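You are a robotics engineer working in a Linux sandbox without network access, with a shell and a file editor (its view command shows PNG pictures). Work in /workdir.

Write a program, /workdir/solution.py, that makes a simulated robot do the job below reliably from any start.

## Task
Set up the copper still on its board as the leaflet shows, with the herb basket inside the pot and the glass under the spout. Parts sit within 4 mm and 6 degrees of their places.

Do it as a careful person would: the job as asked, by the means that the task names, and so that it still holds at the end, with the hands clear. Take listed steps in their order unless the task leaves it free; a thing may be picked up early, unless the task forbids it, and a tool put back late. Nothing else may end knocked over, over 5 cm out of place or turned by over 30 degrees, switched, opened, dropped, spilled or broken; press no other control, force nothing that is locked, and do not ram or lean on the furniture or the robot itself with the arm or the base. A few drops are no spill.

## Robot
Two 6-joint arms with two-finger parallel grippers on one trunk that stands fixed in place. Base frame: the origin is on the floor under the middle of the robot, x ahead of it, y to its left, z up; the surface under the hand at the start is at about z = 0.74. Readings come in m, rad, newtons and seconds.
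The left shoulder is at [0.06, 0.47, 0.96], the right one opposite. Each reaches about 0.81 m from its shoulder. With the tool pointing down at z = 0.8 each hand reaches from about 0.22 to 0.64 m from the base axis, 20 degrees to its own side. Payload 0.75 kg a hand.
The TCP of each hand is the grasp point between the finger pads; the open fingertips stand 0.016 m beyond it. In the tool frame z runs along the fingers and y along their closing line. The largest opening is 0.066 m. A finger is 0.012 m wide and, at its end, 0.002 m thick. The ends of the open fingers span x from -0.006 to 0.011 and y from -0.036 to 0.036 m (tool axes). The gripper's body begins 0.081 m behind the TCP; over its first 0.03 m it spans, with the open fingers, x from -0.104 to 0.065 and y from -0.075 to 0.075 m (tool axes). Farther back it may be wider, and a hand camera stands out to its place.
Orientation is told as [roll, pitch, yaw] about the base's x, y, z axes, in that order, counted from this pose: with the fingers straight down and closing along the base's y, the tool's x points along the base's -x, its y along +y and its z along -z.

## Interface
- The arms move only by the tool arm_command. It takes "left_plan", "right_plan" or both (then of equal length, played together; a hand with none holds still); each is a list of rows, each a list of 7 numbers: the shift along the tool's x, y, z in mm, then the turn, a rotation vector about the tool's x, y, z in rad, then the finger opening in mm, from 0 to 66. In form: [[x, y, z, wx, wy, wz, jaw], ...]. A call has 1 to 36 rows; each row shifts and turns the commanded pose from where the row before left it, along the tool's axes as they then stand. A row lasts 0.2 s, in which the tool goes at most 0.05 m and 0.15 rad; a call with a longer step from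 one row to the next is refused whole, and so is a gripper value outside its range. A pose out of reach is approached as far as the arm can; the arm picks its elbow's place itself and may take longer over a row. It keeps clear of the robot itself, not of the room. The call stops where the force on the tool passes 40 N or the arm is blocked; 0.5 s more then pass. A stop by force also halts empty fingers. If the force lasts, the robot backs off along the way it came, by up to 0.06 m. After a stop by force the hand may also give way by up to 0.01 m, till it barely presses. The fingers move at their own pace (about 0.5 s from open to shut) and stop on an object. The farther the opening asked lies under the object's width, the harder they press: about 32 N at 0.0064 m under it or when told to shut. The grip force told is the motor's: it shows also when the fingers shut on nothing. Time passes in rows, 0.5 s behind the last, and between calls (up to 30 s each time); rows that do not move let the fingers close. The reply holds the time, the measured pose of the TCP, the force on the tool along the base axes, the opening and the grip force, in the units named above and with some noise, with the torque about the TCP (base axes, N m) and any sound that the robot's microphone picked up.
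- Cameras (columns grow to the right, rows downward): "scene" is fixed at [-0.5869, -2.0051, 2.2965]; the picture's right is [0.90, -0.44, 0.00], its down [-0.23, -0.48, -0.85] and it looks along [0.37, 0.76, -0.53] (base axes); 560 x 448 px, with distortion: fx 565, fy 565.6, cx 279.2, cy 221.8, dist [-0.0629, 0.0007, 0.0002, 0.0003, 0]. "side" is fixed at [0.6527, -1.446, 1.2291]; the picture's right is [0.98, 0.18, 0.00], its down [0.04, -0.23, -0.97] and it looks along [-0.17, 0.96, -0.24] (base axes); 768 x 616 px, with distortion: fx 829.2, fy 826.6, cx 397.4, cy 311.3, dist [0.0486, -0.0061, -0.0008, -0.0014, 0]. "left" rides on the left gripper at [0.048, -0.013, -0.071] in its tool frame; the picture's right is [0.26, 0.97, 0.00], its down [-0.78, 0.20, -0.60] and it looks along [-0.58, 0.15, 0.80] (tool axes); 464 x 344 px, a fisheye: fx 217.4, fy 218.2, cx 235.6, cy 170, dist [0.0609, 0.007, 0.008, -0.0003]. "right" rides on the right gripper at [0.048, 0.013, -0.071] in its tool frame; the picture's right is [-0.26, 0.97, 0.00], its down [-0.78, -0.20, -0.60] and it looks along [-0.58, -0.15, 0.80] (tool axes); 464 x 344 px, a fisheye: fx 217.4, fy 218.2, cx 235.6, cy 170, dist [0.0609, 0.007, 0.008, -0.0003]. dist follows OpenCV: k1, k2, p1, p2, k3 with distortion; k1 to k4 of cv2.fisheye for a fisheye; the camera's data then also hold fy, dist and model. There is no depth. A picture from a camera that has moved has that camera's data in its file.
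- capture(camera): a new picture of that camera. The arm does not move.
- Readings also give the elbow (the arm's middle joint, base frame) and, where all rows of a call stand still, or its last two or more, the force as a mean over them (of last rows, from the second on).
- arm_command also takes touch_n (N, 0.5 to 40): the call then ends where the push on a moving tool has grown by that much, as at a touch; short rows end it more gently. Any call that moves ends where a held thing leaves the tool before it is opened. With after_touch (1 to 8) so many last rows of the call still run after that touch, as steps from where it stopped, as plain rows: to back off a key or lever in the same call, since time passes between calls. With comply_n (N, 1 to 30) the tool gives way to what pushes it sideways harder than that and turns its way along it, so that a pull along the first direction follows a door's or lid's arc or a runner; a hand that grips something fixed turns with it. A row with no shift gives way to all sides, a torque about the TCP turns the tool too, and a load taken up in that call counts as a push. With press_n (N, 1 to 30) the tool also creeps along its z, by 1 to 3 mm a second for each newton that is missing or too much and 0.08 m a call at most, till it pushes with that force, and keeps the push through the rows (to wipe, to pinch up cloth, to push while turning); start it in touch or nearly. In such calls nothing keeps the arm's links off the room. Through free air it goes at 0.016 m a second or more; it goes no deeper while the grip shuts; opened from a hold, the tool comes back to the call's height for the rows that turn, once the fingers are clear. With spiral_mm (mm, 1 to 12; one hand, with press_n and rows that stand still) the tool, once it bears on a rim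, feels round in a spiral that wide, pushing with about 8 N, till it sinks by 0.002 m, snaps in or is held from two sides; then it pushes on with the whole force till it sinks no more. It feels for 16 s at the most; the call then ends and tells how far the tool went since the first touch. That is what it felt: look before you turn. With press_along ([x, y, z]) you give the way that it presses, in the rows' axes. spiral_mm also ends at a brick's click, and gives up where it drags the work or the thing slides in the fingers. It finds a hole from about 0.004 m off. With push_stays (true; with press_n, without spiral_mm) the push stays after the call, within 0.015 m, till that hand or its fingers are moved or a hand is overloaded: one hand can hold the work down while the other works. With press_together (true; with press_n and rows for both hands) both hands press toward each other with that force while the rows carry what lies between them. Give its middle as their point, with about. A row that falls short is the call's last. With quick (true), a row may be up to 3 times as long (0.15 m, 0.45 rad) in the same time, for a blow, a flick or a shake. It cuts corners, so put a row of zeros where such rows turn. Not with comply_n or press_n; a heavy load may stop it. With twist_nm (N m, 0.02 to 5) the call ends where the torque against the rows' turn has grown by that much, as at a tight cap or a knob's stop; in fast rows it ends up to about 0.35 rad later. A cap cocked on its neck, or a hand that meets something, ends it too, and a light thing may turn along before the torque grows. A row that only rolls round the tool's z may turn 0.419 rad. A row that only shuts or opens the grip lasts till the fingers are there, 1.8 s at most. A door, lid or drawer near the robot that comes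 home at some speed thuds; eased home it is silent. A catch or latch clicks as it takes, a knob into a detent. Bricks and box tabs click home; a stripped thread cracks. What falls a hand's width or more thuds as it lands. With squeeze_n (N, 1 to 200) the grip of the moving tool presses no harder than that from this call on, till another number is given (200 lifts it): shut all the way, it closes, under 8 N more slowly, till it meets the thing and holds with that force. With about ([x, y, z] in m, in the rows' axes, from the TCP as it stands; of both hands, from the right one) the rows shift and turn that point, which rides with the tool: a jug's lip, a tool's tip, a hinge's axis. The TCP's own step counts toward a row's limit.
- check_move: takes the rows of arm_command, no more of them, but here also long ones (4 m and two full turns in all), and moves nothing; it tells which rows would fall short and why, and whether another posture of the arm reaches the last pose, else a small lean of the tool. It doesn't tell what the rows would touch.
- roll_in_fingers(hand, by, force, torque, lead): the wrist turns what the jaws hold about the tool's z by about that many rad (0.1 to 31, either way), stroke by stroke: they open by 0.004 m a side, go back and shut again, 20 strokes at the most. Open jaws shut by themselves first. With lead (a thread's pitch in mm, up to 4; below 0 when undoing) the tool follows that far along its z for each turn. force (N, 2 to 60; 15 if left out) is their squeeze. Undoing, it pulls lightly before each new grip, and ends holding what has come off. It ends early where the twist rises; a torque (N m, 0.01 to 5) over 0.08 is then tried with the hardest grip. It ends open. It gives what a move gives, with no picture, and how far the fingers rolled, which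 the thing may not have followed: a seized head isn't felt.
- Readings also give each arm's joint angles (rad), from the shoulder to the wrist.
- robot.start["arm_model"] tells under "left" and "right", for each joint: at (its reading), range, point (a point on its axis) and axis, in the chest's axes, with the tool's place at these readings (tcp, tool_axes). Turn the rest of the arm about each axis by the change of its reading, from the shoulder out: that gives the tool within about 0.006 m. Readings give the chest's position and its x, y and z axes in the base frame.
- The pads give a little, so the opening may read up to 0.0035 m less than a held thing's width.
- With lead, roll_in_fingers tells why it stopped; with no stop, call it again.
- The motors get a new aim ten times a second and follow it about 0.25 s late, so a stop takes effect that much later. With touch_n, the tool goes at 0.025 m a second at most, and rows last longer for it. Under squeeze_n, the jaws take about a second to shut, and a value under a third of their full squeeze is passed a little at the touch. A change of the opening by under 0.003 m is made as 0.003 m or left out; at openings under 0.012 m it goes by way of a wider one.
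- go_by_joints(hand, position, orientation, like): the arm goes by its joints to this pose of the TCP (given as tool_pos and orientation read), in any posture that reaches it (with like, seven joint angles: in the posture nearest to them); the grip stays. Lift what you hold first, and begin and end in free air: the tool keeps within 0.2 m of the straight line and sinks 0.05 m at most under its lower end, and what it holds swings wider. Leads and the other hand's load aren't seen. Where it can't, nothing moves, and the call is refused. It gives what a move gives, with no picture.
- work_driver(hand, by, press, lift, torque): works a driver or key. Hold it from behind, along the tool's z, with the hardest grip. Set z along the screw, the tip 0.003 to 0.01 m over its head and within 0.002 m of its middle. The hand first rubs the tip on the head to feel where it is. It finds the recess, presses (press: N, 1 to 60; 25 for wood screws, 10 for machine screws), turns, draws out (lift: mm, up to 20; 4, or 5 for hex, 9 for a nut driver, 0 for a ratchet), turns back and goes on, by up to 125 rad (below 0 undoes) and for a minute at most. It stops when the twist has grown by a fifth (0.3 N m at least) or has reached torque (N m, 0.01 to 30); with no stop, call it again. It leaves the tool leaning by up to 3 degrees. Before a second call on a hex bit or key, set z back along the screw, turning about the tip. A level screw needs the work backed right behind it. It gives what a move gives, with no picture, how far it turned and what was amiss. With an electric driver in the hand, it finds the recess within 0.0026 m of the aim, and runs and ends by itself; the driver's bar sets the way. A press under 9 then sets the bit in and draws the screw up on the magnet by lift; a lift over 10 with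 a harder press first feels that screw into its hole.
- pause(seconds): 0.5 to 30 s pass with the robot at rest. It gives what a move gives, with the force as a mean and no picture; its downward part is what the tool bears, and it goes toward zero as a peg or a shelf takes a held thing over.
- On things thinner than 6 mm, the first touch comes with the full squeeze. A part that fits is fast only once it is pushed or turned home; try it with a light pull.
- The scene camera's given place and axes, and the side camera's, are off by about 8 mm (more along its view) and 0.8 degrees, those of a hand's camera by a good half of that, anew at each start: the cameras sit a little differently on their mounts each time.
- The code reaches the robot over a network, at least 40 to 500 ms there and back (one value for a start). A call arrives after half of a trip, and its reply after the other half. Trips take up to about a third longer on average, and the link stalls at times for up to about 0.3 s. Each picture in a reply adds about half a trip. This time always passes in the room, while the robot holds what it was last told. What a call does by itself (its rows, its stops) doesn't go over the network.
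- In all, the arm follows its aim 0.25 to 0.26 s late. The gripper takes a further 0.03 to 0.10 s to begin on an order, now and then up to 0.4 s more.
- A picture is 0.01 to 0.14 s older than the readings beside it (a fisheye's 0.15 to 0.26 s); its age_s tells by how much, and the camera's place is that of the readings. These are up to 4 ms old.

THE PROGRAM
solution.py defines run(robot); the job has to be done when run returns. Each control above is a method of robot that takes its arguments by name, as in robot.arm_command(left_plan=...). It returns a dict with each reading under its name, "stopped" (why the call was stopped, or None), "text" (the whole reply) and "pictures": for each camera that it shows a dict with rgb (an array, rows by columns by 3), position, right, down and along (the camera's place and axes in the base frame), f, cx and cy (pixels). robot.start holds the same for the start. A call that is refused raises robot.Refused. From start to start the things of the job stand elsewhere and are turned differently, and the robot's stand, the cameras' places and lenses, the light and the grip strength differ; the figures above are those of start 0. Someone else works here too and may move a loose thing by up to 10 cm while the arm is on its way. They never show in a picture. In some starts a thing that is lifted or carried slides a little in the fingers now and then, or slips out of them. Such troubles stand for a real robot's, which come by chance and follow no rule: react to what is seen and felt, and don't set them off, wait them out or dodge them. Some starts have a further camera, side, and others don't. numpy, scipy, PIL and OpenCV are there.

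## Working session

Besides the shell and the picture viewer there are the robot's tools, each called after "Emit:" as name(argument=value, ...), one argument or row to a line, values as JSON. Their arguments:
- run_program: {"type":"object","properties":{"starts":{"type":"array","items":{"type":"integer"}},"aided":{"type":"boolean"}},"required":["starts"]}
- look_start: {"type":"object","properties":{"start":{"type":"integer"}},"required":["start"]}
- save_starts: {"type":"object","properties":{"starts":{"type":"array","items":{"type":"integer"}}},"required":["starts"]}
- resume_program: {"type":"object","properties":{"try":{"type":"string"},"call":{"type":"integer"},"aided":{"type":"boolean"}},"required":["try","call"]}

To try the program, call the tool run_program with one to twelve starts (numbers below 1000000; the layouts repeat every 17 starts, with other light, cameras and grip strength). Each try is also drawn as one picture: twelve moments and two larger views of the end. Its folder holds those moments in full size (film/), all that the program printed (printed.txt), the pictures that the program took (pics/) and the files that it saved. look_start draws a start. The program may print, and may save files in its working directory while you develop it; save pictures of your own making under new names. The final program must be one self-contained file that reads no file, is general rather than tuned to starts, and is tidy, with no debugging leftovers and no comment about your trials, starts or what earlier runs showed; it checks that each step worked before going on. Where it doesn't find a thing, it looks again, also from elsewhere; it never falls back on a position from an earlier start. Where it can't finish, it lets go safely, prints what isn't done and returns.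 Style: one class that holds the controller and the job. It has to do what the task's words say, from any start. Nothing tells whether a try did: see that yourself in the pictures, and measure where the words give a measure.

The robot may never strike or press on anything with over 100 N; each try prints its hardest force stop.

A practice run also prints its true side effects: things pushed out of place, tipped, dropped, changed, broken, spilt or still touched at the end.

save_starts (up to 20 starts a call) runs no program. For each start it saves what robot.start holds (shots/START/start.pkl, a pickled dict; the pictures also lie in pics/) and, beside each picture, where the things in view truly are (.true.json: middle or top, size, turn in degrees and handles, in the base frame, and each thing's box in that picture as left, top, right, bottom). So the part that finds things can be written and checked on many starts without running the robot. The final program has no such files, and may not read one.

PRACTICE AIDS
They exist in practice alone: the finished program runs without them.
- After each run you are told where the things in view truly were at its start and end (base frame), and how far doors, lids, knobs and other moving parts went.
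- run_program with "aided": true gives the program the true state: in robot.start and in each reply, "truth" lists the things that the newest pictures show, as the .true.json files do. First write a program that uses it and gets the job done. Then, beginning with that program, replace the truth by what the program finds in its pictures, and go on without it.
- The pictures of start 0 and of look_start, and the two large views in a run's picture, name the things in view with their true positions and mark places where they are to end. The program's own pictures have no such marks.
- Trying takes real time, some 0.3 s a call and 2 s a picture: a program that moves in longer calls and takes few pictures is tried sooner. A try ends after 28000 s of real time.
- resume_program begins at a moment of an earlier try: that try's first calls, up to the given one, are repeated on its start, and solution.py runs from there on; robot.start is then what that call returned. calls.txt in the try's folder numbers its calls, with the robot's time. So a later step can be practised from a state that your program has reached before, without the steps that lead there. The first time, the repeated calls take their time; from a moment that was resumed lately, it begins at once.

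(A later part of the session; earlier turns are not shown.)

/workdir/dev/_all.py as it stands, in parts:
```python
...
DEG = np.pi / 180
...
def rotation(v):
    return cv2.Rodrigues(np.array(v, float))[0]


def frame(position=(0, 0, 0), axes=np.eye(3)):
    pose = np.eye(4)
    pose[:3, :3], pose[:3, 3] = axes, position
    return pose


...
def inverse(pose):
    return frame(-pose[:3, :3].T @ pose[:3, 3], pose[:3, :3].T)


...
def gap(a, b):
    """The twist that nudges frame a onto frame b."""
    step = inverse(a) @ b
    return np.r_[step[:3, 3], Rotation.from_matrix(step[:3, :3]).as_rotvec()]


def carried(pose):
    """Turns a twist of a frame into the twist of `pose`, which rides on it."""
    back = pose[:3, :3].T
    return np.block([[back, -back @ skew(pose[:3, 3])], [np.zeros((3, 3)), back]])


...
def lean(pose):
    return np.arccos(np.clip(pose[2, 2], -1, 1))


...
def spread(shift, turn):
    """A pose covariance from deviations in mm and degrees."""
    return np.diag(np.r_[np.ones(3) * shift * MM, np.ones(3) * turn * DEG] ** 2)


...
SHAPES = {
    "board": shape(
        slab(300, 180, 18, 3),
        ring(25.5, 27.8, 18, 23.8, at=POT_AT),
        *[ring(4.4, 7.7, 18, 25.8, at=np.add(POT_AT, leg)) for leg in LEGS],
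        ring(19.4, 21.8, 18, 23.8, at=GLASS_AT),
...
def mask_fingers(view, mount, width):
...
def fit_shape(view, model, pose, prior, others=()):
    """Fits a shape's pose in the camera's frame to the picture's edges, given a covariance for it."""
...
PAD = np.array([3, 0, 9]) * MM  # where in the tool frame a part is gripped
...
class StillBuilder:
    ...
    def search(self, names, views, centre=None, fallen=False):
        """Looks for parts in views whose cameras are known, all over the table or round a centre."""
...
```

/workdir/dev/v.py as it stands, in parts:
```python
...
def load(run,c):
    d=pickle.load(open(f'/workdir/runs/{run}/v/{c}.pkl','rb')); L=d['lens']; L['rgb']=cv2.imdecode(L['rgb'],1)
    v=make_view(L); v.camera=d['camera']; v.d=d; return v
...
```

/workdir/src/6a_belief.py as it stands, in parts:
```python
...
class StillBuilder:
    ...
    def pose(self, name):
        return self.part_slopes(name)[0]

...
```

```bash
cd /workdir; grep -n "PULL" runs/049_*/log.txt; awk '/PULL_BOARD/{f=1} f' runs/049_start226/log.txt | grep -v "drive" | cut -c1-190 | head -120
```

```text
runs/049_start107/log.txt:102:111 t238 PULL_BOARD right
runs/049_start107/log.txt:122:127 t272 PULL_BOARD right
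runs/049_start124/log.txt:82:94 t229 PULL_BOARD right
runs/049_start226/log.txt:99:109 t264 PULL_BOARD right
runs/049_start226/log.txt:141:141 t347 PULL_BOARD right
runs/049_start226/log.txt:185:176 t423 PULL_BOARD right
runs/049_start56/log.txt:110:113 t284 PULL_BOARD right
109 t264 PULL_BOARD right
113 t284  look r boar78 pot70 burn82 | grip (-11.3 -43.7 60.1) w6.7 lean 1.2 | true z1021 tilt 19 d(-9.3 6.3 9.3)
115 t286  look r boar72 pot78 burn84 | grip (-11.3 -43.7 60.1) w6.7 lean 1.2 | true z1021 tilt 19 d(-9.3 5.3 9.6)
117 t289  look r boar71 pot78 burn74 | grip (-11.3 -43.7 60.1) w6.7 lean 1.2 | true z1021 tilt 19 d(-9.1 5.5 10.2)
121 t295  look r boar73 pot83 | grip (-11.3 -43.7 60.1) w6.7 lean 1.3 | true z1022 tilt 19 d(-8.9 6.6 9.5)
122 t297   jaw r 0 -> 2.2 F 32.7
124 t302   jaw r 16 -> 16.3 F 0.0
125 t304 INSPECT board
126 t304    MOVED board (-29.0 -5.0 0.0) yaw -1.0 tilt 0
126 t304    MOVED burner (-29.0 -6.0 0.0) yaw 0.0 tilt 0
126 t304  look r boar74 pot77 burn83 | grip (-11.3 -43.7 60.1) w6.7 lean 1.5 | true z1022 tilt 19 d(-8.8 5.8 9.7)
126 t304 INSPECT burner
127 t304  look r boar75 pot76 burn84 | grip (-11.3 -43.7 60.1) w6.7 lean 1.5 | true z1022 tilt 19 d(-8.8 5.9 9.7)
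128 t312 INSERT left trivet
130 t321  look l boar?49 triv?32 burn?14 bask81 | grip (-11.3 -43.7 60.1) w6.7 | seat (-1.2 0.9 25.2) yaw -0.3 lean 0.2 | true z776 tilt 17 d(-9.7 6.6 7.2)
131 t321  look l boar51 triv?41/5 burn?14 bask83 | grip (-11.3 -43.7 60.1) w6.7 | seat (-2.0 1.0 25.3) yaw -0.4 lean 0.3 | true z776 tilt 17 d(-11.3 6.5 7.4)
132 t321  look l boar52 triv?45 burn?17 bask78 | grip (-11.3 -43.7 60.1) w6.7 | seat (-2.0 0.8 25.8) yaw -0.3 lean 0.3 | true z777 tilt 17 d(-11.3 6.2 6.8)
133 t321  look l boar55 triv?46 burn?13 bask79 | grip (-11.3 -43.7 60.1) w6.7 | seat (-1.9 0.6 26.1) yaw -0.3 lean 0.3 | true z777 tilt 17 d(-11.2 6.0 7.1)
133 t321   FAIL in insert Failure('the burner seems to have moved')
133 t321   FAIL in advance Failure('the burner seems to have moved')
133 t321 RECOVER
134 t325   jaw l 0 -> 6.7 F 32.7
135 t327   jaw r 30 -> 30.1 F 0.1
138 t339   jaw r 44 -> 44.2 F 0.0
138 t339 INSPECT burner
139 t339  look r boar88 rest78 pipe90 cool74 | grip (-11.3 -43.7 60.1) w6.7 lean 0.5 | true z1023 tilt 18 d(-8.8 6.2 9.3)
141 t347  look r boar87 rest98 burn78 bask89 | grip (-11.3 -43.7 60.1) w6.7 lean 0.5 | true z1023 tilt 18 d(-10.1 5.7 9.7)
141 t347   watch az 40 dip 32 d 0.17
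141 t347 PULL_BOARD right
143 t352  look r boar79 pot74 burn86 head86 | grip (-11.3 -43.7 60.1) w6.7 lean 0.6 | true z1023 tilt 18 d(-9.9 5.5 9.8)
145 t355  look r boar78 pot73 burn88 head79 | grip (-11.3 -43.7 60.1) w6.7 lean 0.6 | true z1023 tilt 18 d(-9.9 5.5 9.9)
147 t358  look r boar74 pot76 burn89 head83 | grip (-11.3 -43.7 60.1) w6.7 lean 0.6 | true z1024 tilt 18 d(-8.9 5.5 8.9)
152 t366  look r boar75 pot77 burn82 head87 | grip (-11.3 -43.7 60.1) w6.7 lean 0.6 | true z1024 tilt 18 d(-8.9 5.4 9.1)
157 t374   jaw r 0 -> 3.2 F 32.9
159 t378   jaw r 16 -> 16.3 F 0.1
160 t380 INSPECT board
161 t380  look r boar74 pot77 burn84 head82 | grip (-11.3 -43.7 60.1) w6.7 lean 0.6 | true z1024 tilt 18 d(-9.0 5.6 9.3)
161 t380 INSPECT burner
162 t380  look r boar75 pot76 burn87 head87 | grip (-11.3 -43.7 60.1) w6.7 lean 0.6 | true z1024 tilt 18 d(-9.0 5.6 9.3)
163 t388 INSERT left trivet
165 t397  look l boar56 triv?46 burn?18 bask76 | grip (-11.3 -43.7 60.1) w6.7 | seat (1.1 0.3 25.6) yaw 0.0 lean 0.4 | true z776 tilt 17 d(-10.2 7.1 7.6)
166 t397  look l boar58 triv?44 burn?15 bask81 | grip (-11.3 -43.7 60.1) w6.7 | seat (1.0 0.2 25.7) yaw 0.1 lean 0.4 | true z776 tilt 17 d(-10.3 6.9 7.7)
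167 t397  look l boar59 triv?45 burn?17 bask81 | grip (-11.3 -43.7 60.1) w6.7 | seat (1.0 0.0 25.8) yaw 0.1 lean 0.4 | true z776 tilt 17 d(-10.4 6.7 7.8)
168 t397  look l boar58 triv?42 burn?19 bask81 | grip (-11.3 -43.7 60.1) w6.7 | seat (0.9 -0.1 25.9) yaw 0.2 lean 0.4 | true z777 tilt 17 d(-10.5 6.5 6.9)
168 t397   FAIL in insert Failure('the burner seems to have moved')
168 t397   FAIL in advance Failure('the burner seems to have moved')
168 t397 RECOVER
169 t402   jaw l 0 -> 6.7 F 32.5
170 t403   jaw r 30 -> 30.1 F 0.0
173 t416   jaw r 44 -> 44.2 F 0.0
173 t416 INSPECT burner
174 t416  look r boar88 rest76 pipe93 cool75 | grip (-11.3 -43.7 60.1) w6.7 lean 0.7 | true z1021 tilt 18 d(-8.8 5.7 9.7)
176 t423  look r boar85 burn82 bask88 | grip (-11.3 -43.7 60.1) w6.7 lean 0.7 | true z1021 tilt 18 d(-8.8 5.8 9.8)
176 t423   watch az 40 dip 32 d 0.17
176 t423 PULL_BOARD right
178 t429  look r boar80 pot75 burn77 head90 | grip (-11.3 -43.7 60.1) w6.7 lean 0.7 | true z1022 tilt 18 d(-8.8 5.9 8.8)
180 t432  look r boar74 pot82 burn83 head87 | grip (-11.3 -43.7 60.1) w6.7 lean 0.7 | true z1022 tilt 18 d(-8.8 5.9 8.8)
182 t435  look r boar77 pot74 burn84 head83 | grip (-11.3 -43.7 60.1) w6.7 lean 0.7 | true z1022 tilt 18 d(-8.8 5.9 8.8)
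184 t437  look r boar73 pot78 burn72 head83 | grip (-11.3 -43.7 60.1) w6.7 lean 0.7 | true z1022 tilt 18 d(-8.8 6.0 8.8)
185 t440   jaw r 0 -> 3.2 F 33.1
187 t443   jaw r 16 -> 16.3 F 0.0
188 t446 INSPECT board
189 t446    MOVED board (-2.0 2.0 0.0) yaw 0.0 tilt 0
189 t446    MOVED burner (-2.0 1.0 0.0) yaw 0.0 tilt 0
189 t446  look r boar77 pot80 burn81 head82 | grip (-11.3 -43.7 60.1) w6.7 lean 0.7 | true z1021 tilt 18 d(-8.7 6.0 9.8)
189 t446 INSPECT burner
190 t446  look r boar76 pot82 burn83 head77 | grip (-11.3 -43.7 60.1) w6.7 lean 0.7 | true z1021 tilt 18 d(-8.6 6.0 9.8)
191 t454 INSERT left trivet
193 t463  look l boar?46 triv?40 burn?8 bask81 | grip (-11.3 -43.7 60.1) w6.7 | seat (-0.6 2.6 20.9) yaw -0.3 lean 0.8 | true z771 tilt 16 d(-9.7 6.6 7.9)
194 t463  look l boar?48 triv?44 burn?9 bask82 | grip (-11.3 -43.7 60.1) w6.7 | seat (-0.6 2.6 20.9) yaw -0.3 lean 0.8 | true z771 tilt 16 d(-9.7 6.5 7.9)
195 t463  look l boar?47 triv?43 burn?8 bask83 | grip (-11.3 -43.7 60.1) w6.7 | seat (-0.6 2.5 20.9) yaw -0.3 lean 0.8 | true z771 tilt 16 d(-9.7 6.5 8.0)
196 t463  look l boar?47 triv?43 burn?9 bask82 | grip (-11.3 -43.7 60.1) w6.7 | seat (-0.6 2.5 21.0) yaw -0.3 lean 0.8 | true z771 tilt 16 d(-9.7 6.4 8.0)
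196 t463   FAIL in insert Failure('the burner seems to have moved')
196 t463   FAIL in advance Failure('the burner seems to have moved')
196 t463 RECOVER
197 t467   jaw l 0 -> 6.7 F 33.0
198 t469   jaw r 30 -> 30.4 F 0.0
201 t481   jaw r 44 -> 44.2 F 0.1
201 t481 INSPECT burner
202 t481  look r boar88 rest71 pipe94 cool73 | grip (-11.3 -43.7 60.1) w6.7 lean 0.3 | true z1023 tilt 16 d(-9.1 6.1 10.2)
204 t488  look r boar85 rest91 burn83 bask89 | grip (-11.3 -43.7 60.1) w6.7 lean 0.4 | true z1022 tilt 16 d(-9.1 6.5 9.9)
204 t488   watch az 40 dip 32 d 0.17
205 t496 SET_DOWN left trivet
207 t504  look l triv?48 head89 pot85 boar69 | grip (-11.3 -43.7 60.1) w6.7 lean 0.3 | true z752 tilt 16 d(-2.4 16.2 7.6)
208 t504  look l triv?49 head85 pot83 boar68 | grip (-11.3 -43.7 60.1) w6.7 lean 0.3 | true z752 tilt 16 d(-2.0 16.4 7.7)
209 t504  look l triv?49 head88 pot84 boar67 | grip (-11.3 -43.7 60.1) w6.7 lean 0.2 | true z752 tilt 16 d(-1.7 16.5 7.8)
210 t504  look l triv?49 head89 pot82 boar69 | grip (-11.3 -43.7 60.1) w6.7 lean 0.2 | true z753 tilt 16 d(-1.5 16.6 6.8)
215 t514  look l triv84 head83 pot81 boar69 | grip (-8.0 -44.9 65.6) w6.7 lean 0.3 | true z740 tilt 0 d(2.0 6.2 -0.2)
216 t516 LET_GO left trivet
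217 t518   jaw l 21 -> 20.5 F 0.1
218 t518  look l triv82 head86 pot85 boar86 lean 0.2 | true z740 tilt 0 d(2.5 5.4 -0.3)
219 t521 INSPECT trivet
220 t521  look l triv83 head92 boar92 pot72 lean 0.1 | true z740 tilt 0 d(2.5 5.6 -0.2)
220 t521 PICK left trivet tilt 45 at (39.8 23.0 60.5) from (48.0 44.3 74.0) q (-0.2 0.7 1.6 0.5 1.5 -2.6)
222 t527  look l triv87 boar97 pot86 bask87 lean 0.1 | true z740 tilt 0 d(2.4 5.5 -0.2)
224 t530  look l triv82 pot85 bask86 lean 0.1 | true z740 tilt 0 d(2.3 5.6 -0.3)
227 t534  look l triv82 pot86 bask86 lean 0.1 | true z740 tilt 0 d(2.3 5.6 -0.2)
230 t538  look l triv83 pot87 lean 0.1 | true z740 tilt 0 d(2.3 5.6 -0.2)
231 t540   jaw l 0 -> 8.0 F 33.0
233 t542  look l triv81 pot84 | grip (40.2 21.8 60.5) w8.0 lean 1.2 | true z760 tilt 2 d(2.8 5.5 -0.2)
233 t542 INSERT left trivet
236 t554  look l boar86 triv80 rest79 burn84 cool90 hold90 | grip (40.2 21.7 60.4) w8.0 | seat (1.1 3.1 24.5) yaw 0.3 lean 0.2 | true z783 tilt 0 d(1.5 4.3 -0.5)
238 t562  look r boar80 triv86 pot82 burn74 | grip (40.1 21.8 60.5) w8.0 | seat (1.7 1.0 26.7) yaw 0.0 lean 0.3 | true z785 tilt 0 d(1.0 3.1 -0.2)
238 t562   watch az 63 dip 29 d 0.21
243 t569  look l boar84 triv82 rest79 burn82 cool89 hold89 | grip (40.1 21.8 60.5) w8.0 | seat (0.7 0.1 17.9) yaw 0.0 lean 0.2 | true z776 tilt 0 d(1.1 4.3 -0.1)
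246 t580  look r boar75 rest79 pot93 triv85 pipe98 bask84 hold89 | grip (40.1 21.8 60.5) w8.0 | seat (0.5 -0.6 18.7) yaw -0.1 lean 0.2 | true z777 tilt 0 d(1.7 3.6 -0.3)
246 t580   watch az -5 dip 31 d 0.32
248 t583  look l boar82 triv84 rest77 burn82 cool91 hold90 | grip (40.1 21.8 60.5) w8.0 | seat (0.2 0.8 12.5) yaw 0.2 lean 0.2 | true z771 tilt 0 d(1.5 4.0 -0.4)
249 t583  look r boar73 rest80 pot94 pipe98 triv80 bask83 hold86 | grip (40.1 21.8 60.5) w8.0 | seat (0.2 0.7 12.6) yaw 0.2 lean 0.2 | true z771 tilt 0 d(1.4 3.8 -0.4)
254 t591  look l boar83 triv82 rest76 burn86 cool90 hold90 | grip (40.1 21.8 60.5) w8.0 | seat (-1.5 1.8 11.1) yaw -0.0 lean 0.6 | true z769 tilt 1 d(0.7 3.9 0.1)
255 t591  look r boar73 rest79 pot94 pipe98 triv74 bask84 hold88 | grip (40.1 21.8 60.4) w8.0 | seat (-1.4 1.7 11.2) yaw -0.1 lean 0.6 | true z770 tilt 1 d(0.8 3.8 -0.8)
260 t599  look l boar82 triv84 rest81 burn86 cool90 hold92 | grip (40.1 21.8 60.4) w8.0 | seat (1.5 2.4 12.1) yaw 0.1 lean 0.4 | true z770 tilt 0 d(0.8 4.6 0.1)
261 t599  look r boar72 rest80 pot95 pipe97 triv82 bask83 hold88 | grip (40.1 21.8 60.4) w8.0 | seat (1.6 2.3 12.1) yaw 0.1 lean 0.4 | true z770 tilt 0 d(0.8 4.5 0.1)
266 t607  look l boar83 triv79 rest81 burn84 cool89 hold88 | grip (40.1 21.8 60.4) w8.0 | seat (-0.5 0.4 11.1) yaw 0.2 lean 0.2 | true z770 tilt 1 d(0.7 4.5 -0.9)
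267 t607  look r boar71 rest79 pot93 pipe96 triv79 bask84 hold89 | grip (40.1 21.7 60.3) w8.0 | seat (-0.4 0.3 11.2) yaw 0.2 lean 0.3 | true z770 tilt 1 d(0.8 4.4 -0.8)
267 t607 LOWER left trivet
269 t610  look l boar80 triv82 rest81 burn78 cool91 hold93 | grip (40.0 21.9 60.5) w8.0 | seat (2.3 -0.1 8.4) yaw 0.2 lean 0.7 | true z767 tilt 1 d(1.5 4.0 -0.6)
270 t610  look r boar72 rest79 pot92 pipe96 triv76 bask83 hold89 | grip (40.0 21.8 60.4) w8.0 | seat (2.4 -0.2 8.4) yaw 0.2 lean 0.7 | true z767 tilt 1 d(1.6 3.9 -0.6)
272 t613  look l boar83 triv82 rest80 burn88 cool89 hold94 | grip (40.1 21.8 60.5) w8.0 | seat (4.9 -2.3 15.5) yaw -0.1 lean 1.1 | true z774 tilt 1 d(2.1 3.8 -0.5)
274 t620  look r boar89 triv84 burn60 | grip (40.1 21.8 60.6) w8.0 | seat (4.1 -2.7 15.1) yaw -0.1 lean 1.0 | true z773 tilt 1 d(1.3 3.4 0.1)
```

```bash
cd /workdir; awk '/===== trivet/{f=1} f' runs/049_start226/log.txt | cut -c1-190 | head -24; cat src/4_vision*
```

```text
95 t231 ===== trivet wall 331
95 t231 PICK left trivet tilt 45 at (-11.9 -44.4 60.5) from (30.8 38.0 74.0) q (0.2 0.6 1.8 0.4 1.4 -2.8)
96 t242    drive r 1 err (1.9 0.6 1.1) 0.5deg F(8.3 0.7 8.1)
97 t249    drive l 2 err (-0.3 1.6 1.7) 0.7deg F(-11.1 1.3 -2.5)
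98 t249  look l boar88 triv89 lean 0.0 | true z740 tilt 0 d(0.6 5.3 0.0)
99 t251    drive l 1 err (0.7 0.8 -1.0) 1.1deg F(-2.9 1.5 -2.7)
100 t251  look l triv80 glas90 lean 0.0 | true z740 tilt 0 d(0.6 5.3 0.0)
101 t254    drive l 1 err (-0.1 2.7 0.2) 0.6deg F(0.5 0.5 -1.4)
102 t256    drive l 1 err (-0.2 0.2 0.0) 0.1deg F(1.7 -0.3 -2.5)
103 t256  look l triv77 glas82 lean 0.1 | true z740 tilt 0 d(0.6 5.3 0.0)
104 t258    drive l 1 err (-0.7 1.5 -0.5) 0.1deg F(6.9 -2.6 -1.8)
105 t260    drive l 1 err (-0.2 -0.4 -0.2) 0.3deg F(9.6 -1.6 -3.4)
106 t260  look l triv75 glas89 lean 0.1 | true z740 tilt 0 d(0.6 5.4 0.0)
107 t262   jaw l 0 -> 7.7 F 33.5
108 t264    drive l 1 err (-0.6 -0.9 0.9) 0.4deg F(1.8 -1.3 -2.8)
109 t264  look l triv71 glas82 | grip (-11.3 -43.7 60.1) w7.7 lean 1.6 | true z758 tilt 2 d(0.2 5.0 0.6)
109 t264 PULL_BOARD right
111 t277    drive l 1 err (-0.6 -1.2 -3.2) 0.8deg F(-1.5 0.9 -10.0)
112 t284    drive r 1 err (-0.1 0.4 -0.0) 0.2deg F(2.5 2.0 -1.0)
113 t284  look r boar78 pot70 burn82 | grip (-11.3 -43.7 60.1) w6.7 lean 1.2 | true z1021 tilt 19 d(-9.3 6.3 9.3)
114 t286    drive r 1 err (-0.7 1.4 0.4) 0.2deg F(-2.0 -3.1 -1.9)
115 t286  look r boar72 pot78 burn84 | grip (-11.3 -43.7 60.1) w6.7 lean 1.2 | true z1021 tilt 19 d(-9.3 5.3 9.6)
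116 t289    drive r 1 err (0.7 1.1 0.8) 0.4deg F(5.9 8.9 0.7)
117 t289  look r boar71 pot78 burn74 | grip (-11.3 -43.7 60.1) w6.7 lean 1.2 | true z1021 tilt 19 d(-9.1 5.5 10.2)


# ---------------------------------------------------------------- pictures

def project(lens, points):
    """Fisheye pixels of points given in the camera's frame."""
    radius = np.hypot(points[..., 0], points[..., 1]) + 1e-12
    angle = np.arctan2(radius, points[..., 2])
    a2, (k1, k2, k3, k4) = angle * angle, (float(k) for k in lens["dist"])
    scale = angle * (1 + a2 * (k1 + a2 * (k2 + a2 * (k3 + a2 * k4)))) / radius
    return np.stack([lens["f"] * scale * points[..., 0] + lens["cx"],
                     lens["fy"] * scale * points[..., 1] + lens["cy"]], -1)


def camera_frame(picture):
    axes = np.transpose([picture["right"], picture["down"], picture["along"]])
    return frame(picture["position"], Rotation.from_matrix(axes).as_matrix())


def sample(image, pixels, how=cv2.INTER_LINEAR):
    return cv2.remap(image, pixels.astype(np.float32), None, how)


def make_view(picture, gain=1.0):
    image = cv2.convertScaleAbs(picture["rgb"], alpha=gain)
    rows, columns = np.indices(image.shape[:2])
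    lit = np.hypot(columns - picture["cx"], rows - picture["cy"]) < 1.17 * picture["f"]
    lit[:2], lit[-2:], lit[:, :2], lit[:, -2:] = False, False, False, False
    return SimpleNamespace(lens=picture, image=image, usable=lit.astype(np.uint8), edges={})


def mask_fingers(view, mount, width):
    hidden = np.zeros_like(view.usable)
    for model, pose in hand_pieces(inverse(mount), width)[1:]:
        for hull in model.hulls:
            pixels = np.round(project(view.lens, apply(pose, hull))).astype(np.int32)
            cv2.fillConvexPoly(hidden, cv2.convexHull(pixels), 1)
    view.usable = view.usable & (1 - cv2.dilate(hidden, np.ones((5, 5))))
    view.edges = {}


def in_view(view, points):
    """Which points, given in the camera's frame, fall on usable pixels."""
    if not len(points):
        return np.zeros(0, bool)
    return sample(view.usable, project(view.lens, points)[None], cv2.INTER_NEAREST)[0] > 0


def visible_edges(view, model, pose, others, spacing=3.0):
    """Unhidden edge points of a shape at `pose` in the camera's frame, and their normals."""
    eye = inverse(pose)[:3, 3]
    points, normals, outward = contour(model, eye)
    keep = np.flatnonzero(in_view(view, apply(pose, points)))
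    lifted = points + 0.45 * MM * outward + 0.3 * MM * normals + 1.2 * MM * unit(eye - points)
    keep = keep[~blocked(model, eye, lifted[keep])]
    cells = (project(view.lens, apply(pose, points[keep])) / spacing).astype(int) @ [1, 4096]
    keep = keep[np.unique(cells, return_index=True)[1]]
    for other, other_pose, margin in others:
        step = inverse(other_pose) @ pose
        keep = keep[~blocked(other, apply(step, eye), apply(step, lifted[keep]), margin)]
    return points[keep], normals[keep]


def edge_strength(view, blur):
    """How near each pixel lies to an edge, from 0 to 255, for eight directions of its normal."""
    if blur not in view.edges:
        smooth = cv2.GaussianBlur(np.float32(view.image), None, 0.7)
        dx, dy = (cv2.Sobel(smooth, cv2.CV_32F, 1 - k, k, scale=1 / 8) for k in (0, 1))
        xx, xy, yy = (dx * dx).sum(2), (dx * dy).sum(2), (dy * dy).sum(2)
        size, angle = np.sqrt(xx + yy), np.arctan2(2 * xy, xx - yy) / 2
        pixels = np.dstack(np.indices(size.shape)[::-1])
        step = np.dstack([np.cos(angle), np.sin(angle)])
        crest = (size >= sample(size, pixels + step)) & (size >= sample(size, pixels - step)) & (view.usable > 0)
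        layers = []
        for k in range(8):
            along = crest & (np.abs(wrapped(angle - k * np.pi / 8, np.pi)) < 0.33)
            near = [cv2.distanceTransform((~(along & (size > level))).astype(np.uint8), cv2.DIST_L2, 3)
                    for level in (5, 12)]
            layers.append(np.minimum(near, 1e3))
        for width in (1.3, 3.0):
            view.edges[width] = np.uint8([255 * np.exp(-0.5 * (near / width) ** 2).mean(0) for near in layers])
    return view.edges[blur]


def edge_scores(view, pose, points, normals, twists, blur):
    """The mean edge strength under a contour, for each of many twists of its pose."""
    turns = pose[:3, :3] @ Rotation.from_rotvec(twists[:, 3:]).as_matrix()
    moved = (points @ turns.transpose(0, 2, 1) + apply(pose, twists[:, None, :3])).astype(np.float32)
    across = project(view.lens, apply(pose, points + MM * normals)) - project(view.lens, apply(pose, points))
    layer = np.round(np.arctan2(across[:, 1], across[:, 0]) / (np.pi / 8)).astype(int) % 8
    pixels = np.clip(np.round(project(view.lens, moved)).astype(int), 0, np.array(view.usable.shape[::-1]) - 1)
    return edge_strength(view, blur)[layer, pixels[..., 1], pixels[..., 0]].mean(1) / 255


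def resolution(view, pose, points):
    """Pixels per metre at each point; up close, no finer than the shapes are true."""
    return np.minimum(view.lens["f"] / np.linalg.norm(apply(pose, points), axis=1), 1.6 / MM)


def edge_candidates(view, pose, points, normals, reach):
    """For each contour point, the offsets in pixels and the weights of the picture's edges across it."""
    middle = apply(pose, points)
    across = normals @ pose[:3, :3].T / resolution(view, pose, points)[:, None]
    along = np.cross(unit(middle), across)
    steps = np.arange(-reach - 1, reach + 1.01, 0.5)
    line = middle[:, None] + steps[:, None] * across[:, None]
    pixels = [project(view.lens, line + s * along[:, None]) for s in (-1, 0, 1)]
    colours = sample(np.float32(view.image), np.concatenate(pixels), cv2.INTER_CUBIC).reshape(3, *line.shape).mean(0)
    slope = np.linalg.norm(colours[:, 2:] - colours[:, :-2], axis=-1)
    before, peak, after = slope[:, :-2], slope[:, 1:-1], slope[:, 2:]
    offsets = steps[2:-2] + 0.25 * (before - after) / np.minimum(before - 2 * peak + after, -1e-6)
    usable = sample(view.usable, pixels[1], cv2.INTER_NEAREST)[:, 2:-2] > 0
    peak = np.where((peak > before) & (peak >= after) & usable, peak, 0)
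    best = np.argsort(-peak, 1)[:, :3]
    peak = np.take_along_axis(peak, best, 1)
    weights = np.minimum(peak / 16, 1) ** 2 * np.sqrt(peak / (peak[:, :1] + 1e-6))
    return np.take_along_axis(offsets, best, 1), weights


def pixel_slopes(view, pose, points, normals):
    """How far each contour point moves across its edge, in pixels, for a twist of the pose."""
    return resolution(view, pose, points)[:, None] * np.c_[normals, np.cross(points, normals)]


def coarse_twist(view, pose, points, normals, prior, doubt):
    """Searches the twists that the prior allows for the one that lays the contour on edges."""
    random = np.random.default_rng(0)
    pick = random.permutation(len(points))[:140]
    root = np.linalg.cholesky(prior)
    draws = random.normal(size=(int(np.clip(60 * doubt ** 1.5, 200, 3000)), 6)) * 1.3
    draws[0] = 0
    scatter = min(0.5, 3 / doubt)
    for blur in (3.0, 3.0, 3.0, 1.3, 1.3):
        scores = edge_scores(view, pose, points[pick], normals[pick], draws @ root.T, blur)
        best = draws[np.argsort(0.002 * (draws ** 2).sum(1) - scores)[:12]]
        draws = np.r_[best, np.repeat(best, 25, 0) + scatter * random.normal(size=(300, 6))]
        scatter *= 0.7
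    return root @ best[0]


def fit_in_views(model, pose, views, screens, deviations):
    """Searches round a pose, shifting a shape and turning it about its middle, for edges in several views at once."""
    random, middle = np.random.default_rng(0), (model.low + model.high) / 2
    for scale in (1, 1, 0.7, 0.5, 0.35, 0.25, 0.15, 0.1):
        twists = scale * deviations * random.normal(size=(400, 6))
        twists[0] = 0
        twists[:, :3] += middle - Rotation.from_rotvec(twists[:, 3:]).apply(middle)
        scores = np.zeros(len(twists))
        for view, others in zip(views, screens):
            local = inverse(view.camera) @ pose
            points, normals = visible_edges(view, model, local, others, 5.0)
            if len(points) > 8:
                scores += edge_scores(view, local, points, normals, twists, 3.0 if scale > 0.3 else 1.3)
        pose = pose @ nudge(twists[np.argsort(-scores)[:3]].mean(0))
    return pose


def fit_shape(view, model, pose, prior, others=()):
    """Fits a shape's pose in the camera's frame to the picture's edges, given a covariance for it."""
    points, normals = visible_edges(view, model, pose, others)
    if len(points) < 14:
        return None
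    slopes = pixel_slopes(view, pose, points, normals)
    doubt = np.sqrt(((slopes @ prior) * slopes).sum(1).mean())
    start, stiffness = pose, np.linalg.inv(prior)
    stages = [(3, (1.3, 0.9, 0.7, 0.7))]
    if doubt > 1.5:
        pose = pose @ nudge(coarse_twist(view, pose, points, normals, prior, doubt))
        stages = [(6, (3, 2.2, 1.6))] * (2 if doubt > 8 else 1) + stages
    for reach, widths in stages:
        if pose is not start:
            points, normals = visible_edges(view, model, pose, others)
            if len(points) < 14:
                return None
        offsets, weights = edge_candidates(view, pose, points, normals, reach)
        # A seventh unknown lets the whole outline swell, as blur and glare make it do.
        slopes = np.c_[pixel_slopes(view, pose, points, normals), np.ones(len(points))]
        step, so_far = np.zeros(7), gap(start, pose)
        for width in widths:
            match = weights * np.exp(-0.5 * ((offsets - (slopes @ step)[:, None]) / width) ** 2)
            trust = match.sum(1) / (match.sum(1) + 0.15)
            target = (match * offsets).sum(1) / (match.sum(1) + 1e-9)
            weighted = slopes.T * trust / (0.4 + width) ** 2
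            information = weighted @ slopes + np.diag([0, 0, 0, 0, 0, 0, 16])
            step = np.linalg.solve(information + block_diag(stiffness, 0),
                                   weighted @ target - np.r_[stiffness @ so_far, 0])
        pose = pose @ nudge(step[:6])
    total = gap(start, pose)
    return SimpleNamespace(
        pose=pose, count=len(points), support=np.minimum(match.sum(1), 1).mean(), pull=stiffness @ total,
        surprise=np.sqrt(total @ stiffness @ total), doubt=doubt,
        information=information[:6, :6] - np.outer(information[6, :6], information[6, :6]) / information[6, 6])


def dial_error(pose):
    """The covariance by which a picture may mislead about the thermometer's lean toward the camera."""
    twist = ABOUT_DIAL[:, 3:] @ unit(np.cross(UP, inverse(pose)[:3, 3])) * 5 * DEG
    return np.outer(twist, twist)


# Colours against the table's: log(red / green), log(green / blue), log(brightness), and their deviations.
COLOURS = {
    "dark wood": [(0.27, 0.19, -0.5), (0.08, 0.1, 0.3)],
    "pale wood": [(0.16, 0.27, 0.0), (0.06, 0.08, 0.25)],
    "copper": [(0.52, 0.42, -0.55), (0.17, 0.15, 0.6)],
    "brass": [(0.18, 0.65, -0.42), (0.09, 0.22, 0.5)],
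    "iron": [(0.02, 0.0, -1.0), (0.08, 0.08, 0.35)],
    "green": [(-0.27, 0.09, -0.33), (0.13, 0.1, 0.3)],
    "white": [(-0.05, -0.08, 0.38), (0.07, 0.08, 0.15)],
}
CELL = 4 * MM


def colour_features(view):
    """The picture's colours against those of the bare table, or None if it shows too little table."""
    smooth = np.log(cv2.GaussianBlur(np.float32(view.image), None, 0.8) + 8)
    table = np.mgrid[0.28:0.72:0.01, -0.6:0.6:0.01, TABLE:1:1].reshape(3, -1).T
    table = apply(inverse(view.camera), table)
    table = table[in_view(view, table)]
    if len(table) < 100:
        return None
    colours = sample(smooth, project(view.lens, table)[None])[0]
    tint = np.ptp(colours, axis=1)
    red, green, blue = np.moveaxis(smooth - np.median(colours[tint < np.percentile(tint, 60)], 0), -1, 0)
    return np.dstack([red - green, green - blue, (red + green + blue) / 3])


def colour_volumes(views, colours, low, high):
    """For each colour, how much the views show it along their rays through each cell over the table."""
    size = np.ceil((high - low) / CELL).astype(int)
    first_layer = np.float32(np.moveaxis(np.indices([1, *size[1:]]), 0, -1)[0] * CELL + low)
    sums = {colour: np.zeros(size, np.float32) for colour in colours}
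    weights = np.full(size, 0.1, np.float32)
    for view in views:
        features = colour_features(view)
        if features is None:
            continue
        deviations = {colour: (features - np.float32(COLOURS[colour][0])) / np.float32(COLOURS[colour][1])
                      for colour in colours}
        likeness = {colour: np.exp(-0.25 * (off ** 4).sum(-1) ** 0.7) for colour, off in deviations.items()}
        back = np.float32(inverse(view.camera))
        for i in range(size[0]):
            local = apply(back, first_layer + np.float32([i * CELL, 0, 0]))
            pixels = project(view.lens, local)
            weight = sample(view.usable, pixels, cv2.INTER_NEAREST) / (0.4 + 8 * (local ** 2).sum(-1))
            weights[i] += weight
            for colour in colours:
                sums[colour][i] += weight * sample(likeness[colour], pixels)
    return {colour: np.divide(total, weights, out=total) for colour, total in sums.items()}


def likely_places(model, poses, volume, low, count):
    """The poses at which a shape is best filled by a colour and not surrounded by it."""
    random = np.random.default_rng(0)
    around = random.uniform(model.low - 0.014, model.high + 0.014, (3000, 3))
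    around = around[np.abs(distance_to(model, around) - 0.011) < 0.003][:150]
    inside = random.uniform(model.low, model.high, (40000, 3))
    inside = inside[distance_to(model, inside) < 0][:150]
    pad = int(np.linalg.norm(np.maximum(model.high, -model.low)) / CELL) + 6
    layers = np.ascontiguousarray(np.pad(volume, [(pad, pad), (pad, pad), (0, 0)]).transpose(2, 0, 1))
    rows, columns, levels = volume.shape
    scores = np.zeros((len(poses), rows, columns), np.float32)
    for score, pose in zip(scores, poses):
        for points, sign in ((inside, 1), (around, -1)):
            cells = np.round((apply(pose, points) - UP * low[2]) / CELL).astype(int)
            cells = cells[(cells[:, 2] >= 0) & (cells[:, 2] < levels)]
            for i, j, k in cells:
                score += sign / len(cells) * layers[k, pad + i:pad + i + rows, pad + j:pad + j + columns]
    places = []
    while len(places) < count and scores.max() > 0.03:
        best, i, j = np.unravel_index(scores.argmax(), scores.shape)
        places.append((scores[best, i, j], frame([low[0] + i * CELL, low[1] + j * CELL, 0]) @ poses[best]))
        alike = [np.linalg.norm(gap(poses[best], pose)[3:]) < 0.4 for pose in poses]
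        scores[alike, max(i - 5, 0):i + 6, max(j - 5, 0):j + 6] = 0
    return places
```

```bash
cd /workdir/dev; export OMP_NUM_THREADS=1 OPENBLAS_NUM_THREADS=1; cat v.py; python v.py 049_start226 108 130 133 207
```

```text
from lib import *
# python v.py RUN call[:crop] ...   overlays of the filter's poses
def load(run,c):
    d=pickle.load(open(f'/workdir/runs/{run}/v/{c}.pkl','rb')); L=d['lens']; L['rgb']=cv2.imdecode(L['rgb'],1)
    v=make_view(L); v.camera=d['camera']; v.d=d; return v
def draw(v,s=2,names=None,dots=True,label=''):
    d=v.d; back=inverse(v.camera); items=[]
    if dots:
      for n,P in d['poses'].items():
        if names and n not in names: continue
        others=[(SHAPES[m],back@Q,.0003) for m,Q in d['poses'].items() if m!=n]
        p,_=visible_edges(v,SHAPES[n],back@P,others,4.0)
        items.append((apply(back@P,p),(0,255,0) if n!=d['active'] else (255,0,255)))
    return overlay(v,items,s,label)
def crop(v,im,s,point,half):
    u=project(v.lens,apply(inverse(v.camera),np.array(point))); H,W=im.shape[:2]
    x,y=int(W-u[0]*s),int(H-u[1]*s); x=np.clip(x,half,W-half); y=np.clip(y,half,H-half)
    return im[y-half:y+half,x-half:x+half].copy()
if __name__=='__main__':
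    run=sys.argv[1]; ims=[]
    for a in sys.argv[2:]:
        a=a.split(':'); v=load(run,a[0].rstrip('n')); dots=not a[0].endswith('n')
        if len(a)==1: ims.append(draw(v,1.5,dots=dots,label=a[0]))
        else:
            s=float(a[3]) if len(a)>3 else 3; P=v.d['poses'][a[1]]
            im=crop(v,draw(v,s,dots=dots),s,apply(P,UP*float(a[2])*MM),250); ims.append(cv2.putText(im,a[0],(5,20),0,.55,(0,255,255),2))
    cols=3 if ims[0].shape[1]<600 else 2
    while len(ims)%cols and len(ims)>cols: ims.append(0*ims[0])
    cv2.imwrite('/workdir/dev/a.png',np.concatenate([np.concatenate(ims[i:i+cols],1) for i in range(0,len(ims),cols)]))Traceback (most recent call last):
  File "/workdir/dev/v.py", line 22, in <module>
    a=a.split(':'); v=load(run,a[0].rstrip('n')); dots=not a[0].endswith('n')
                      ~~~~^^^^^^^^^^^^^^^^^^^^^^
  File "/workdir/dev/v.py", line 4, in load
    d=pickle.load(open(f'/workdir/runs/{run}/v/{c}.pkl','rb')); L=d['lens']; L['rgb']=cv2.imdecode(L['rgb'],1)
                  ~~~~^^^^^^^^^^^^^^^^^^^^^^^^^^^^^^^^^^^^^^^
FileNotFoundError: [Errno 2] No such file or directory: '/workdir/runs/049_start226/v/108.pkl'
```

```bash
cd /workdir/dev; export OMP_NUM_THREADS=1 OPENBLAS_NUM_THREADS=1; python v.py 049_start226 109 130 133 207
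```

```text
(no output)
```

View /workdir/dev/a.png

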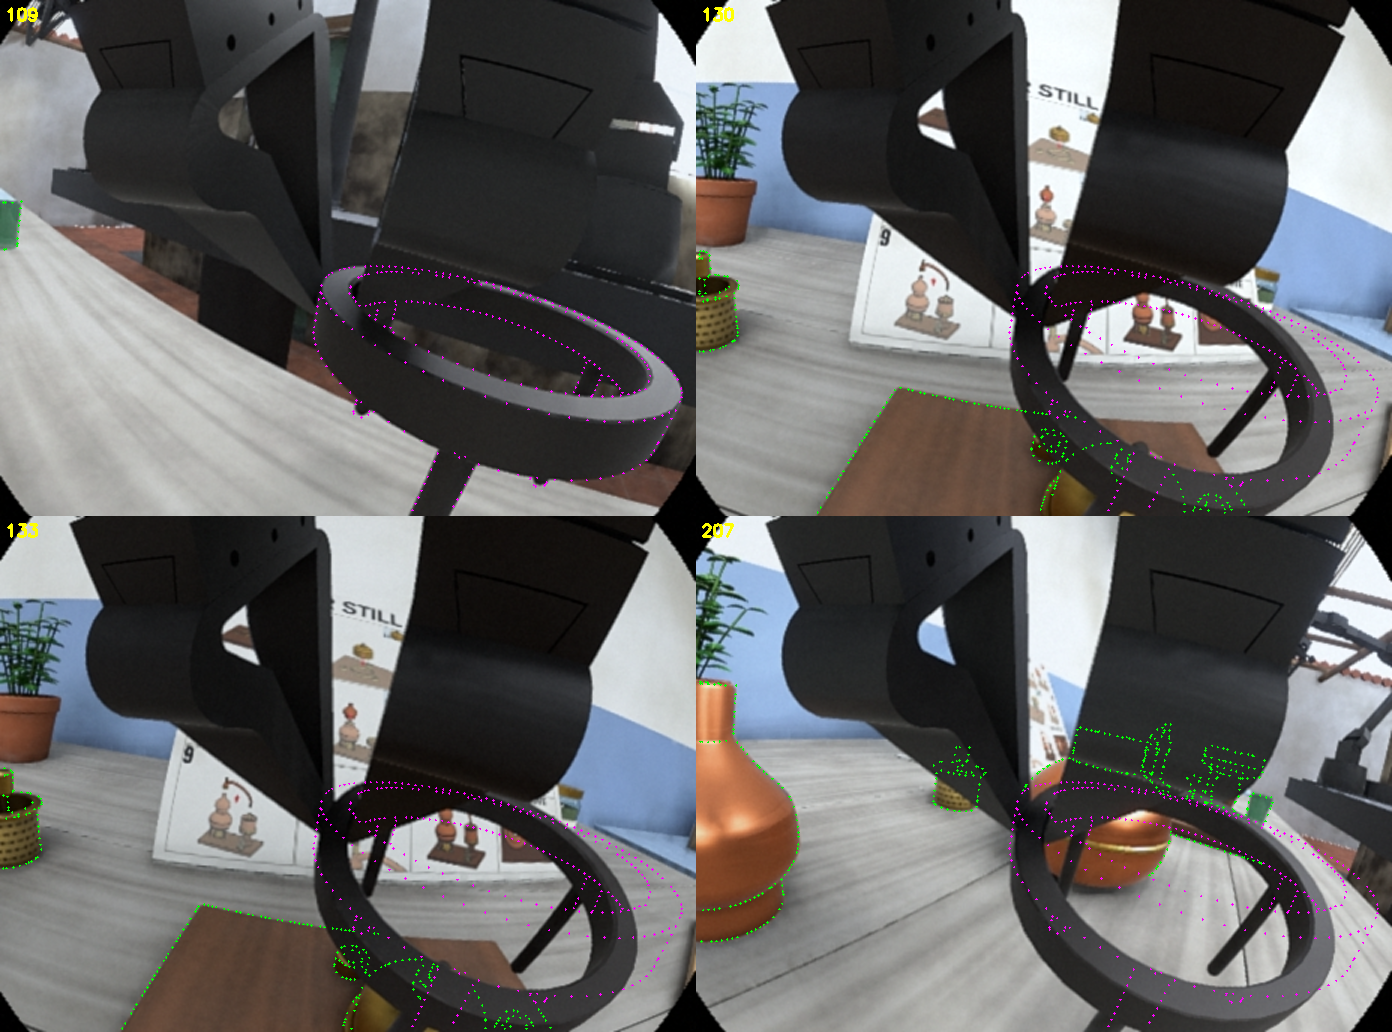

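```bash
cd /workdir/dev; export OMP_NUM_THREADS=1 OPENBLAS_NUM_THREADS=1; cat > g3.py <<'E'
import glob,re,pickle,os
out=[]
for f in sorted(glob.glob('/workdir/runs/0[234]*/log.txt')):
    run=f.split('/')[3]; hand=name=None; streak=[]
    for l in open(f):
        m=re.search(r'PICK (\w+) (\w+)',l)
        if m: nh,name=m[1],m[2]
        m=re.search(r'jaw (\w) 0 ->',l)
        if m and name and m[1]==nh[0]: hand=m[1]
        m=re.match(r'(\d+) t\d+  look (\w) (.*?)\|',l)
        if m and 'grip' in l and m[2]==hand:
            k=re.search(name[:4]+r'(\??)(\d+)',m[3])
            if not k or k[1]: streak.append((int(m[1]),int(k[2]) if k else -1,re.search(r'lean ([\d.]+)',l)[1],(re.search(r'tilt (\d+) d(.*)',l) or [0,'','']),name)); continue
            if len(streak)>=2: out.append((run,streak,'ok'))
            streak=[]
        if re.search('LOSE|LET_GO|END',l):
            if len(streak)>=2: out.append((run,streak,l.split()[2]))
            streak=[]
C=[]
for run,s,how in out:
    print(run,s[0][4],s[0][0],len(s),[x[1] for x in s][:6],'lean',s[-1][2],'true',s[-1][3][1],s[-1][3][2],how); C.append((run,s[0][4],[x[0] for x in s],how))
pickle.dump(C,open('g3.pkl','wb'))
E
python g3.py | cut -c1-170
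```

```text
025_start59 glass 353 2 [-1, -1] lean 0.3 true 0 (0.2 -1.1 -0.1) LET_GO
027_start108 pot 177 4 [21, 53, 46, 47] lean 0.8 true 27 (-9.7 3.7 -2.0) ok
031_start119 basket 220 2 [37, 35] lean 0.2 true 1 (-3.6 3.3 4.1) ok
036_start212 glass 314 2 [-1, -1] lean 0.1 true 1 (-0.8 -0.1 -0.0) LET_GO
038_start212 glass 294 2 [-1, -1] lean 1.1 true 2 (-0.4 -0.2 0.4) ok
038_start212 glass 308 3 [-1, -1, -1] lean 0.8 true 1 (-0.3 0.5 0.0) LET_GO
039_start217 pipe 426 12 [18, 43, 54, 47, 26, 21] lean 126.7 true 128 (199.4 146.1 282.3) LOSE
039_start217 pipe 486 175 [-1, -1, -1, 30, 20, 18] lean 0.4 true 138 (-192.7 -30.9 -86.6) LOSE
049_start226 trivet 130 16 [32, 41, 45, 46, 46, 44] lean 0.2 true 16 (-1.5 16.6 6.8) ok
```

```bash
cd /workdir/dev; export OMP_NUM_THREADS=1 OPENBLAS_NUM_THREADS=1; cat > g4.py <<'E'
from q2 import *
import time
def multi(v,name,swings,sp):
    d=v.d; mask_fingers(v,d['mount'],d['width'][d['hand']]); pose=inverse(v.camera)@d['poses'][name]
    pads=inverse(d['mount'])@frame(PAD); fits=[]
    for turn in swings:
        start=pads@frame(axes=rotation(turn))@inverse(pads)@pose; about=carried(inverse(pads)@start)
        f=fit_shape(v,SHAPES[name],start,about@spread(*sp)@about.T)
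        if f and f.count>=20: fits.append((round(f.support,2),f.count,round(np.degrees(lean(v.camera@f.pose))),round(f.surprise,1),np.degrees(gap(inverse(pads)@pose@inverse(inverse(pads)@pose),inverse(pads)@f.pose@inverse(inverse(pads)@pose))[3:]).round().tolist()))
    return sorted(fits)[::-1]
G=(np.indices((3,3,3)).reshape(3,-1).T-1.)*18*DEG
A=np.r_[np.eye(3),-np.eye(3)]*20*DEG
for run,c,n in (('049_start226',130,'trivet'),('049_start226',165,'trivet'),('049_start226',207,'trivet'),('027_start108',177,'pot'),('027_start108',178,'pot'),('031_start119',220,'basket'),('049_start226',109,'trivet')):
    for sw,sp in ((G,(4,7)),(A,(4,9))):
        t=time.time(); r=multi(load(run,c),n,sw,sp); print(run,c,n,len(sw),f'{time.time()-t:.1f}s',str(r[:4]).replace('np.float64',''))
E
python g4.py; grep -A14 "^177 " ../runs/027_start108/log.txt | cut -c1-170
```

```text
049_start226 130 trivet 27 1.3s [((0.82), 280, 17, (3.2), [-2.0, -17.0, 2.0]), ((0.82), 280, 17, (1.9), [-2.0, -17.0, 1.0]), ((0.81), 280, 17, (4.2), [-2.0, -17.0, 2.0]), ((0.71), 267, 17, (2.7), [-8.0, -17.0, -6.0])]
049_start226 130 trivet 6 0.3s [((0.54), 261, 14, (2.8), [-3.0, -13.0, 5.0]), ((0.5), 281, 15, (2.8), [3.0, -14.0, 11.0]), ((0.5), 271, 15, (1.7), [-5.0, -14.0, 4.0]), ((0.32), 235, 7, (2.4), [4.0, 5.0, -2.0])]
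049_start226 165 trivet 27 1.2s [((0.82), 283, 17, (2.8), [-1.0, -17.0, 2.0]), ((0.82), 279, 17, (1.9), [-1.0, -17.0, 2.0]), ((0.82), 278, 17, (2.8), [-1.0, -17.0, 2.0]), ((0.82), 277, 17, (4.2), [-1.0, -17.0, 2.0])]
049_start226 165 trivet 6 0.4s [((0.81), 279, 17, (2.9), [-1.0, -17.0, 2.0]), ((0.81), 277, 17, (1.9), [-1.0, -17.0, 2.0]), ((0.52), 272, 14, (4.8), [-4.0, -13.0, 4.0]), ((0.49), 279, 15, (2.7), [3.0, -14.0, 10.0])]
049_start226 207 trivet 27 1.2s [((0.82), 285, 16, (4.1), [-2.0, -16.0, 2.0]), ((0.82), 284, 16, (3.0), [-2.0, -16.0, 2.0]), ((0.82), 284, 16, (1.8), [-2.0, -16.0, 2.0]), ((0.82), 283, 16, (3.2), [-2.0, -16.0, 2.0])]
049_start226 207 trivet 6 0.4s [((0.82), 286, 16, (2.8), [-2.0, -16.0, 2.0]), ((0.82), 285, 16, (1.8), [-2.0, -16.0, 2.0]), ((0.76), 288, 16, (3.1), [-2.0, -16.0, 2.0]), ((0.48), 266, 13, (4.7), [-4.0, -12.0, 4.0])]
027_start108 177 pot 27 1.0s [((0.89), 195, 26, (2.6), [-7.0, -27.0, -4.0]), ((0.89), 193, 26, (1.7), [22.0, -26.0, 11.0]), ((0.89), 189, 26, (1.6), [-21.0, -26.0, -12.0]), ((0.88), 191, 26, (1.3), [0.0, -27.0, -0.0])]
027_start108 177 pot 6 0.3s [((0.88), 190, 26, (0.8), [0.0, -27.0, -0.0]), ((0.59), 153, 14, (3.9), [-17.0, -14.0, -7.0]), ((0.58), 154, 14, (3.9), [17.0, -14.0, 6.0]), ((0.52), 147, 16, (4.2), [-6.0, -15.0, -8.0])]
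027_start108 178 pot 27 1.0s [((0.9), 187, 26, (1.6), [-21.0, -26.0, -12.0]), ((0.89), 196, 26, (2.6), [-7.0, -27.0, -4.0]), ((0.89), 193, 26, (1.7), [22.0, -26.0, 11.0]), ((0.89), 191, 26, (2.8), [8.0, -26.0, 3.0])]
027_start108 178 pot 6 0.3s [((0.89), 190, 26, (0.8), [0.0, -27.0, -0.0]), ((0.6), 152, 14, (3.8), [17.0, -14.0, 6.0]), ((0.57), 156, 14, (3.9), [-18.0, -14.0, -7.0]), ((0.48), 57, 35, (3.6), [0.0, 35.0, -4.0])]
031_start119 220 basket 27 1.0s [((0.74), 206, 0, (4.4), [-9.0, 0.0, -4.0]), ((0.74), 203, 1, (2.8), [-22.0, 1.0, -9.0]), ((0.74), 202, 1, (3.3), [10.0, 0.0, 4.0]), ((0.74), 201, 1, (2.8), [16.0, 0.0, 6.0])]
031_start119 220 basket 6 0.3s [((0.75), 200, 1, (2.1), [7.0, 1.0, 2.0]), ((0.73), 204, 1, (1.2), [17.0, 0.0, 7.0]), ((0.73), 203, 0, (2.3), [0.0, 0.0, -0.0]), ((0.73), 202, 1, (2.1), [-7.0, 0.0, -3.0])]
049_start226 109 trivet 27 1.3s [((0.71), 240, 2, (2.7), [0.0, -0.0, 0.0]), ((0.71), 240, 2, (0.0), [0.0, -0.0, 0.0]), ((0.7), 241, 2, (2.7), [-0.0, -0.0, 0.0]), ((0.69), 246, 2, (4.1), [-0.0, -0.0, 0.0])]
049_start226 109 trivet 6 0.3s [((0.63), 241, 2, (2.4), [-6.0, 0.0, -7.0]), ((0.61), 247, 1, (3.0), [5.0, 0.0, 6.0]), ((0.6), 245, 2, (2.3), [-1.0, 0.0, -1.0]), ((0.55), 257, 1, (3.8), [13.0, 0.0, 13.0])]
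177 t388  look l pot?21 pipe82 | grip (0.1 0.9 93.0) w52.8 | seat (1.0 1.5 22.5) lean 0.8 | true z840 tilt 27 d(-9.7 3.7 -2.0)
178 t388  look l pot?53/5 pipe87 | grip (0.1 0.9 93.0) w52.8 | seat (1.0 1.5 22.4) lean 0.8 | true z840 tilt 27 d(-9.8 3.7 -2.0)
179 t388  look l pot?46 pipe88 | grip (0.1 0.9 93.0) w52.8 | seat (1.1 1.5 22.5) lean 0.8 | true z840 tilt 27 d(-9.7 3.7 -2.0)
180 t388  look l pot?47 pipe87 | grip (0.1 0.9 93.0) w52.8 | seat (1.0 1.5 22.5) lean 0.8 | true z840 tilt 27 d(-9.7 3.7 -2.0)
182 t396  look r boar75 pot77 triv86 burn67 bask78 glas89 | grip (-1.2 -2.8 95.0) w52.8 | seat (34.2 -21.2 30.2) lean 26.7 | true z841 tilt 27 d(23.4 -19.1 4.7)
182 t396   watch az 71 dip 31 d 0.21
182 t396   FAIL in insert Failure('the pot has turned in the fingers')
182 t396   FAIL in advance Failure('the pot has turned in the fingers')
182 t396 RECOVER
183 t399   jaw l 0 -> 52.8 F 24.9
184 t400   jaw r 66 -> 65.9 F 0.0
186 t408 INSERT left pot
188 t414  look l pot85 boar77 cool82 | grip (-0.3 -0.5 94.8) w52.8 | seat (-2.9 -1.3 26.2) lean 0.3 | true z842 tilt 1 d(3.3 -5.2 -0.3)
190 t421  look r boar73 pot77 triv90 head71 glas95 | grip (-0.2 -0.5 94.8) w52.8 | seat (-2.1 -1.6 27.4) lean 0.5 | true z843 tilt 1 d(4.1 -5.5 0.0)
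190 t421   watch az 82 dip 18 d 0.21
```

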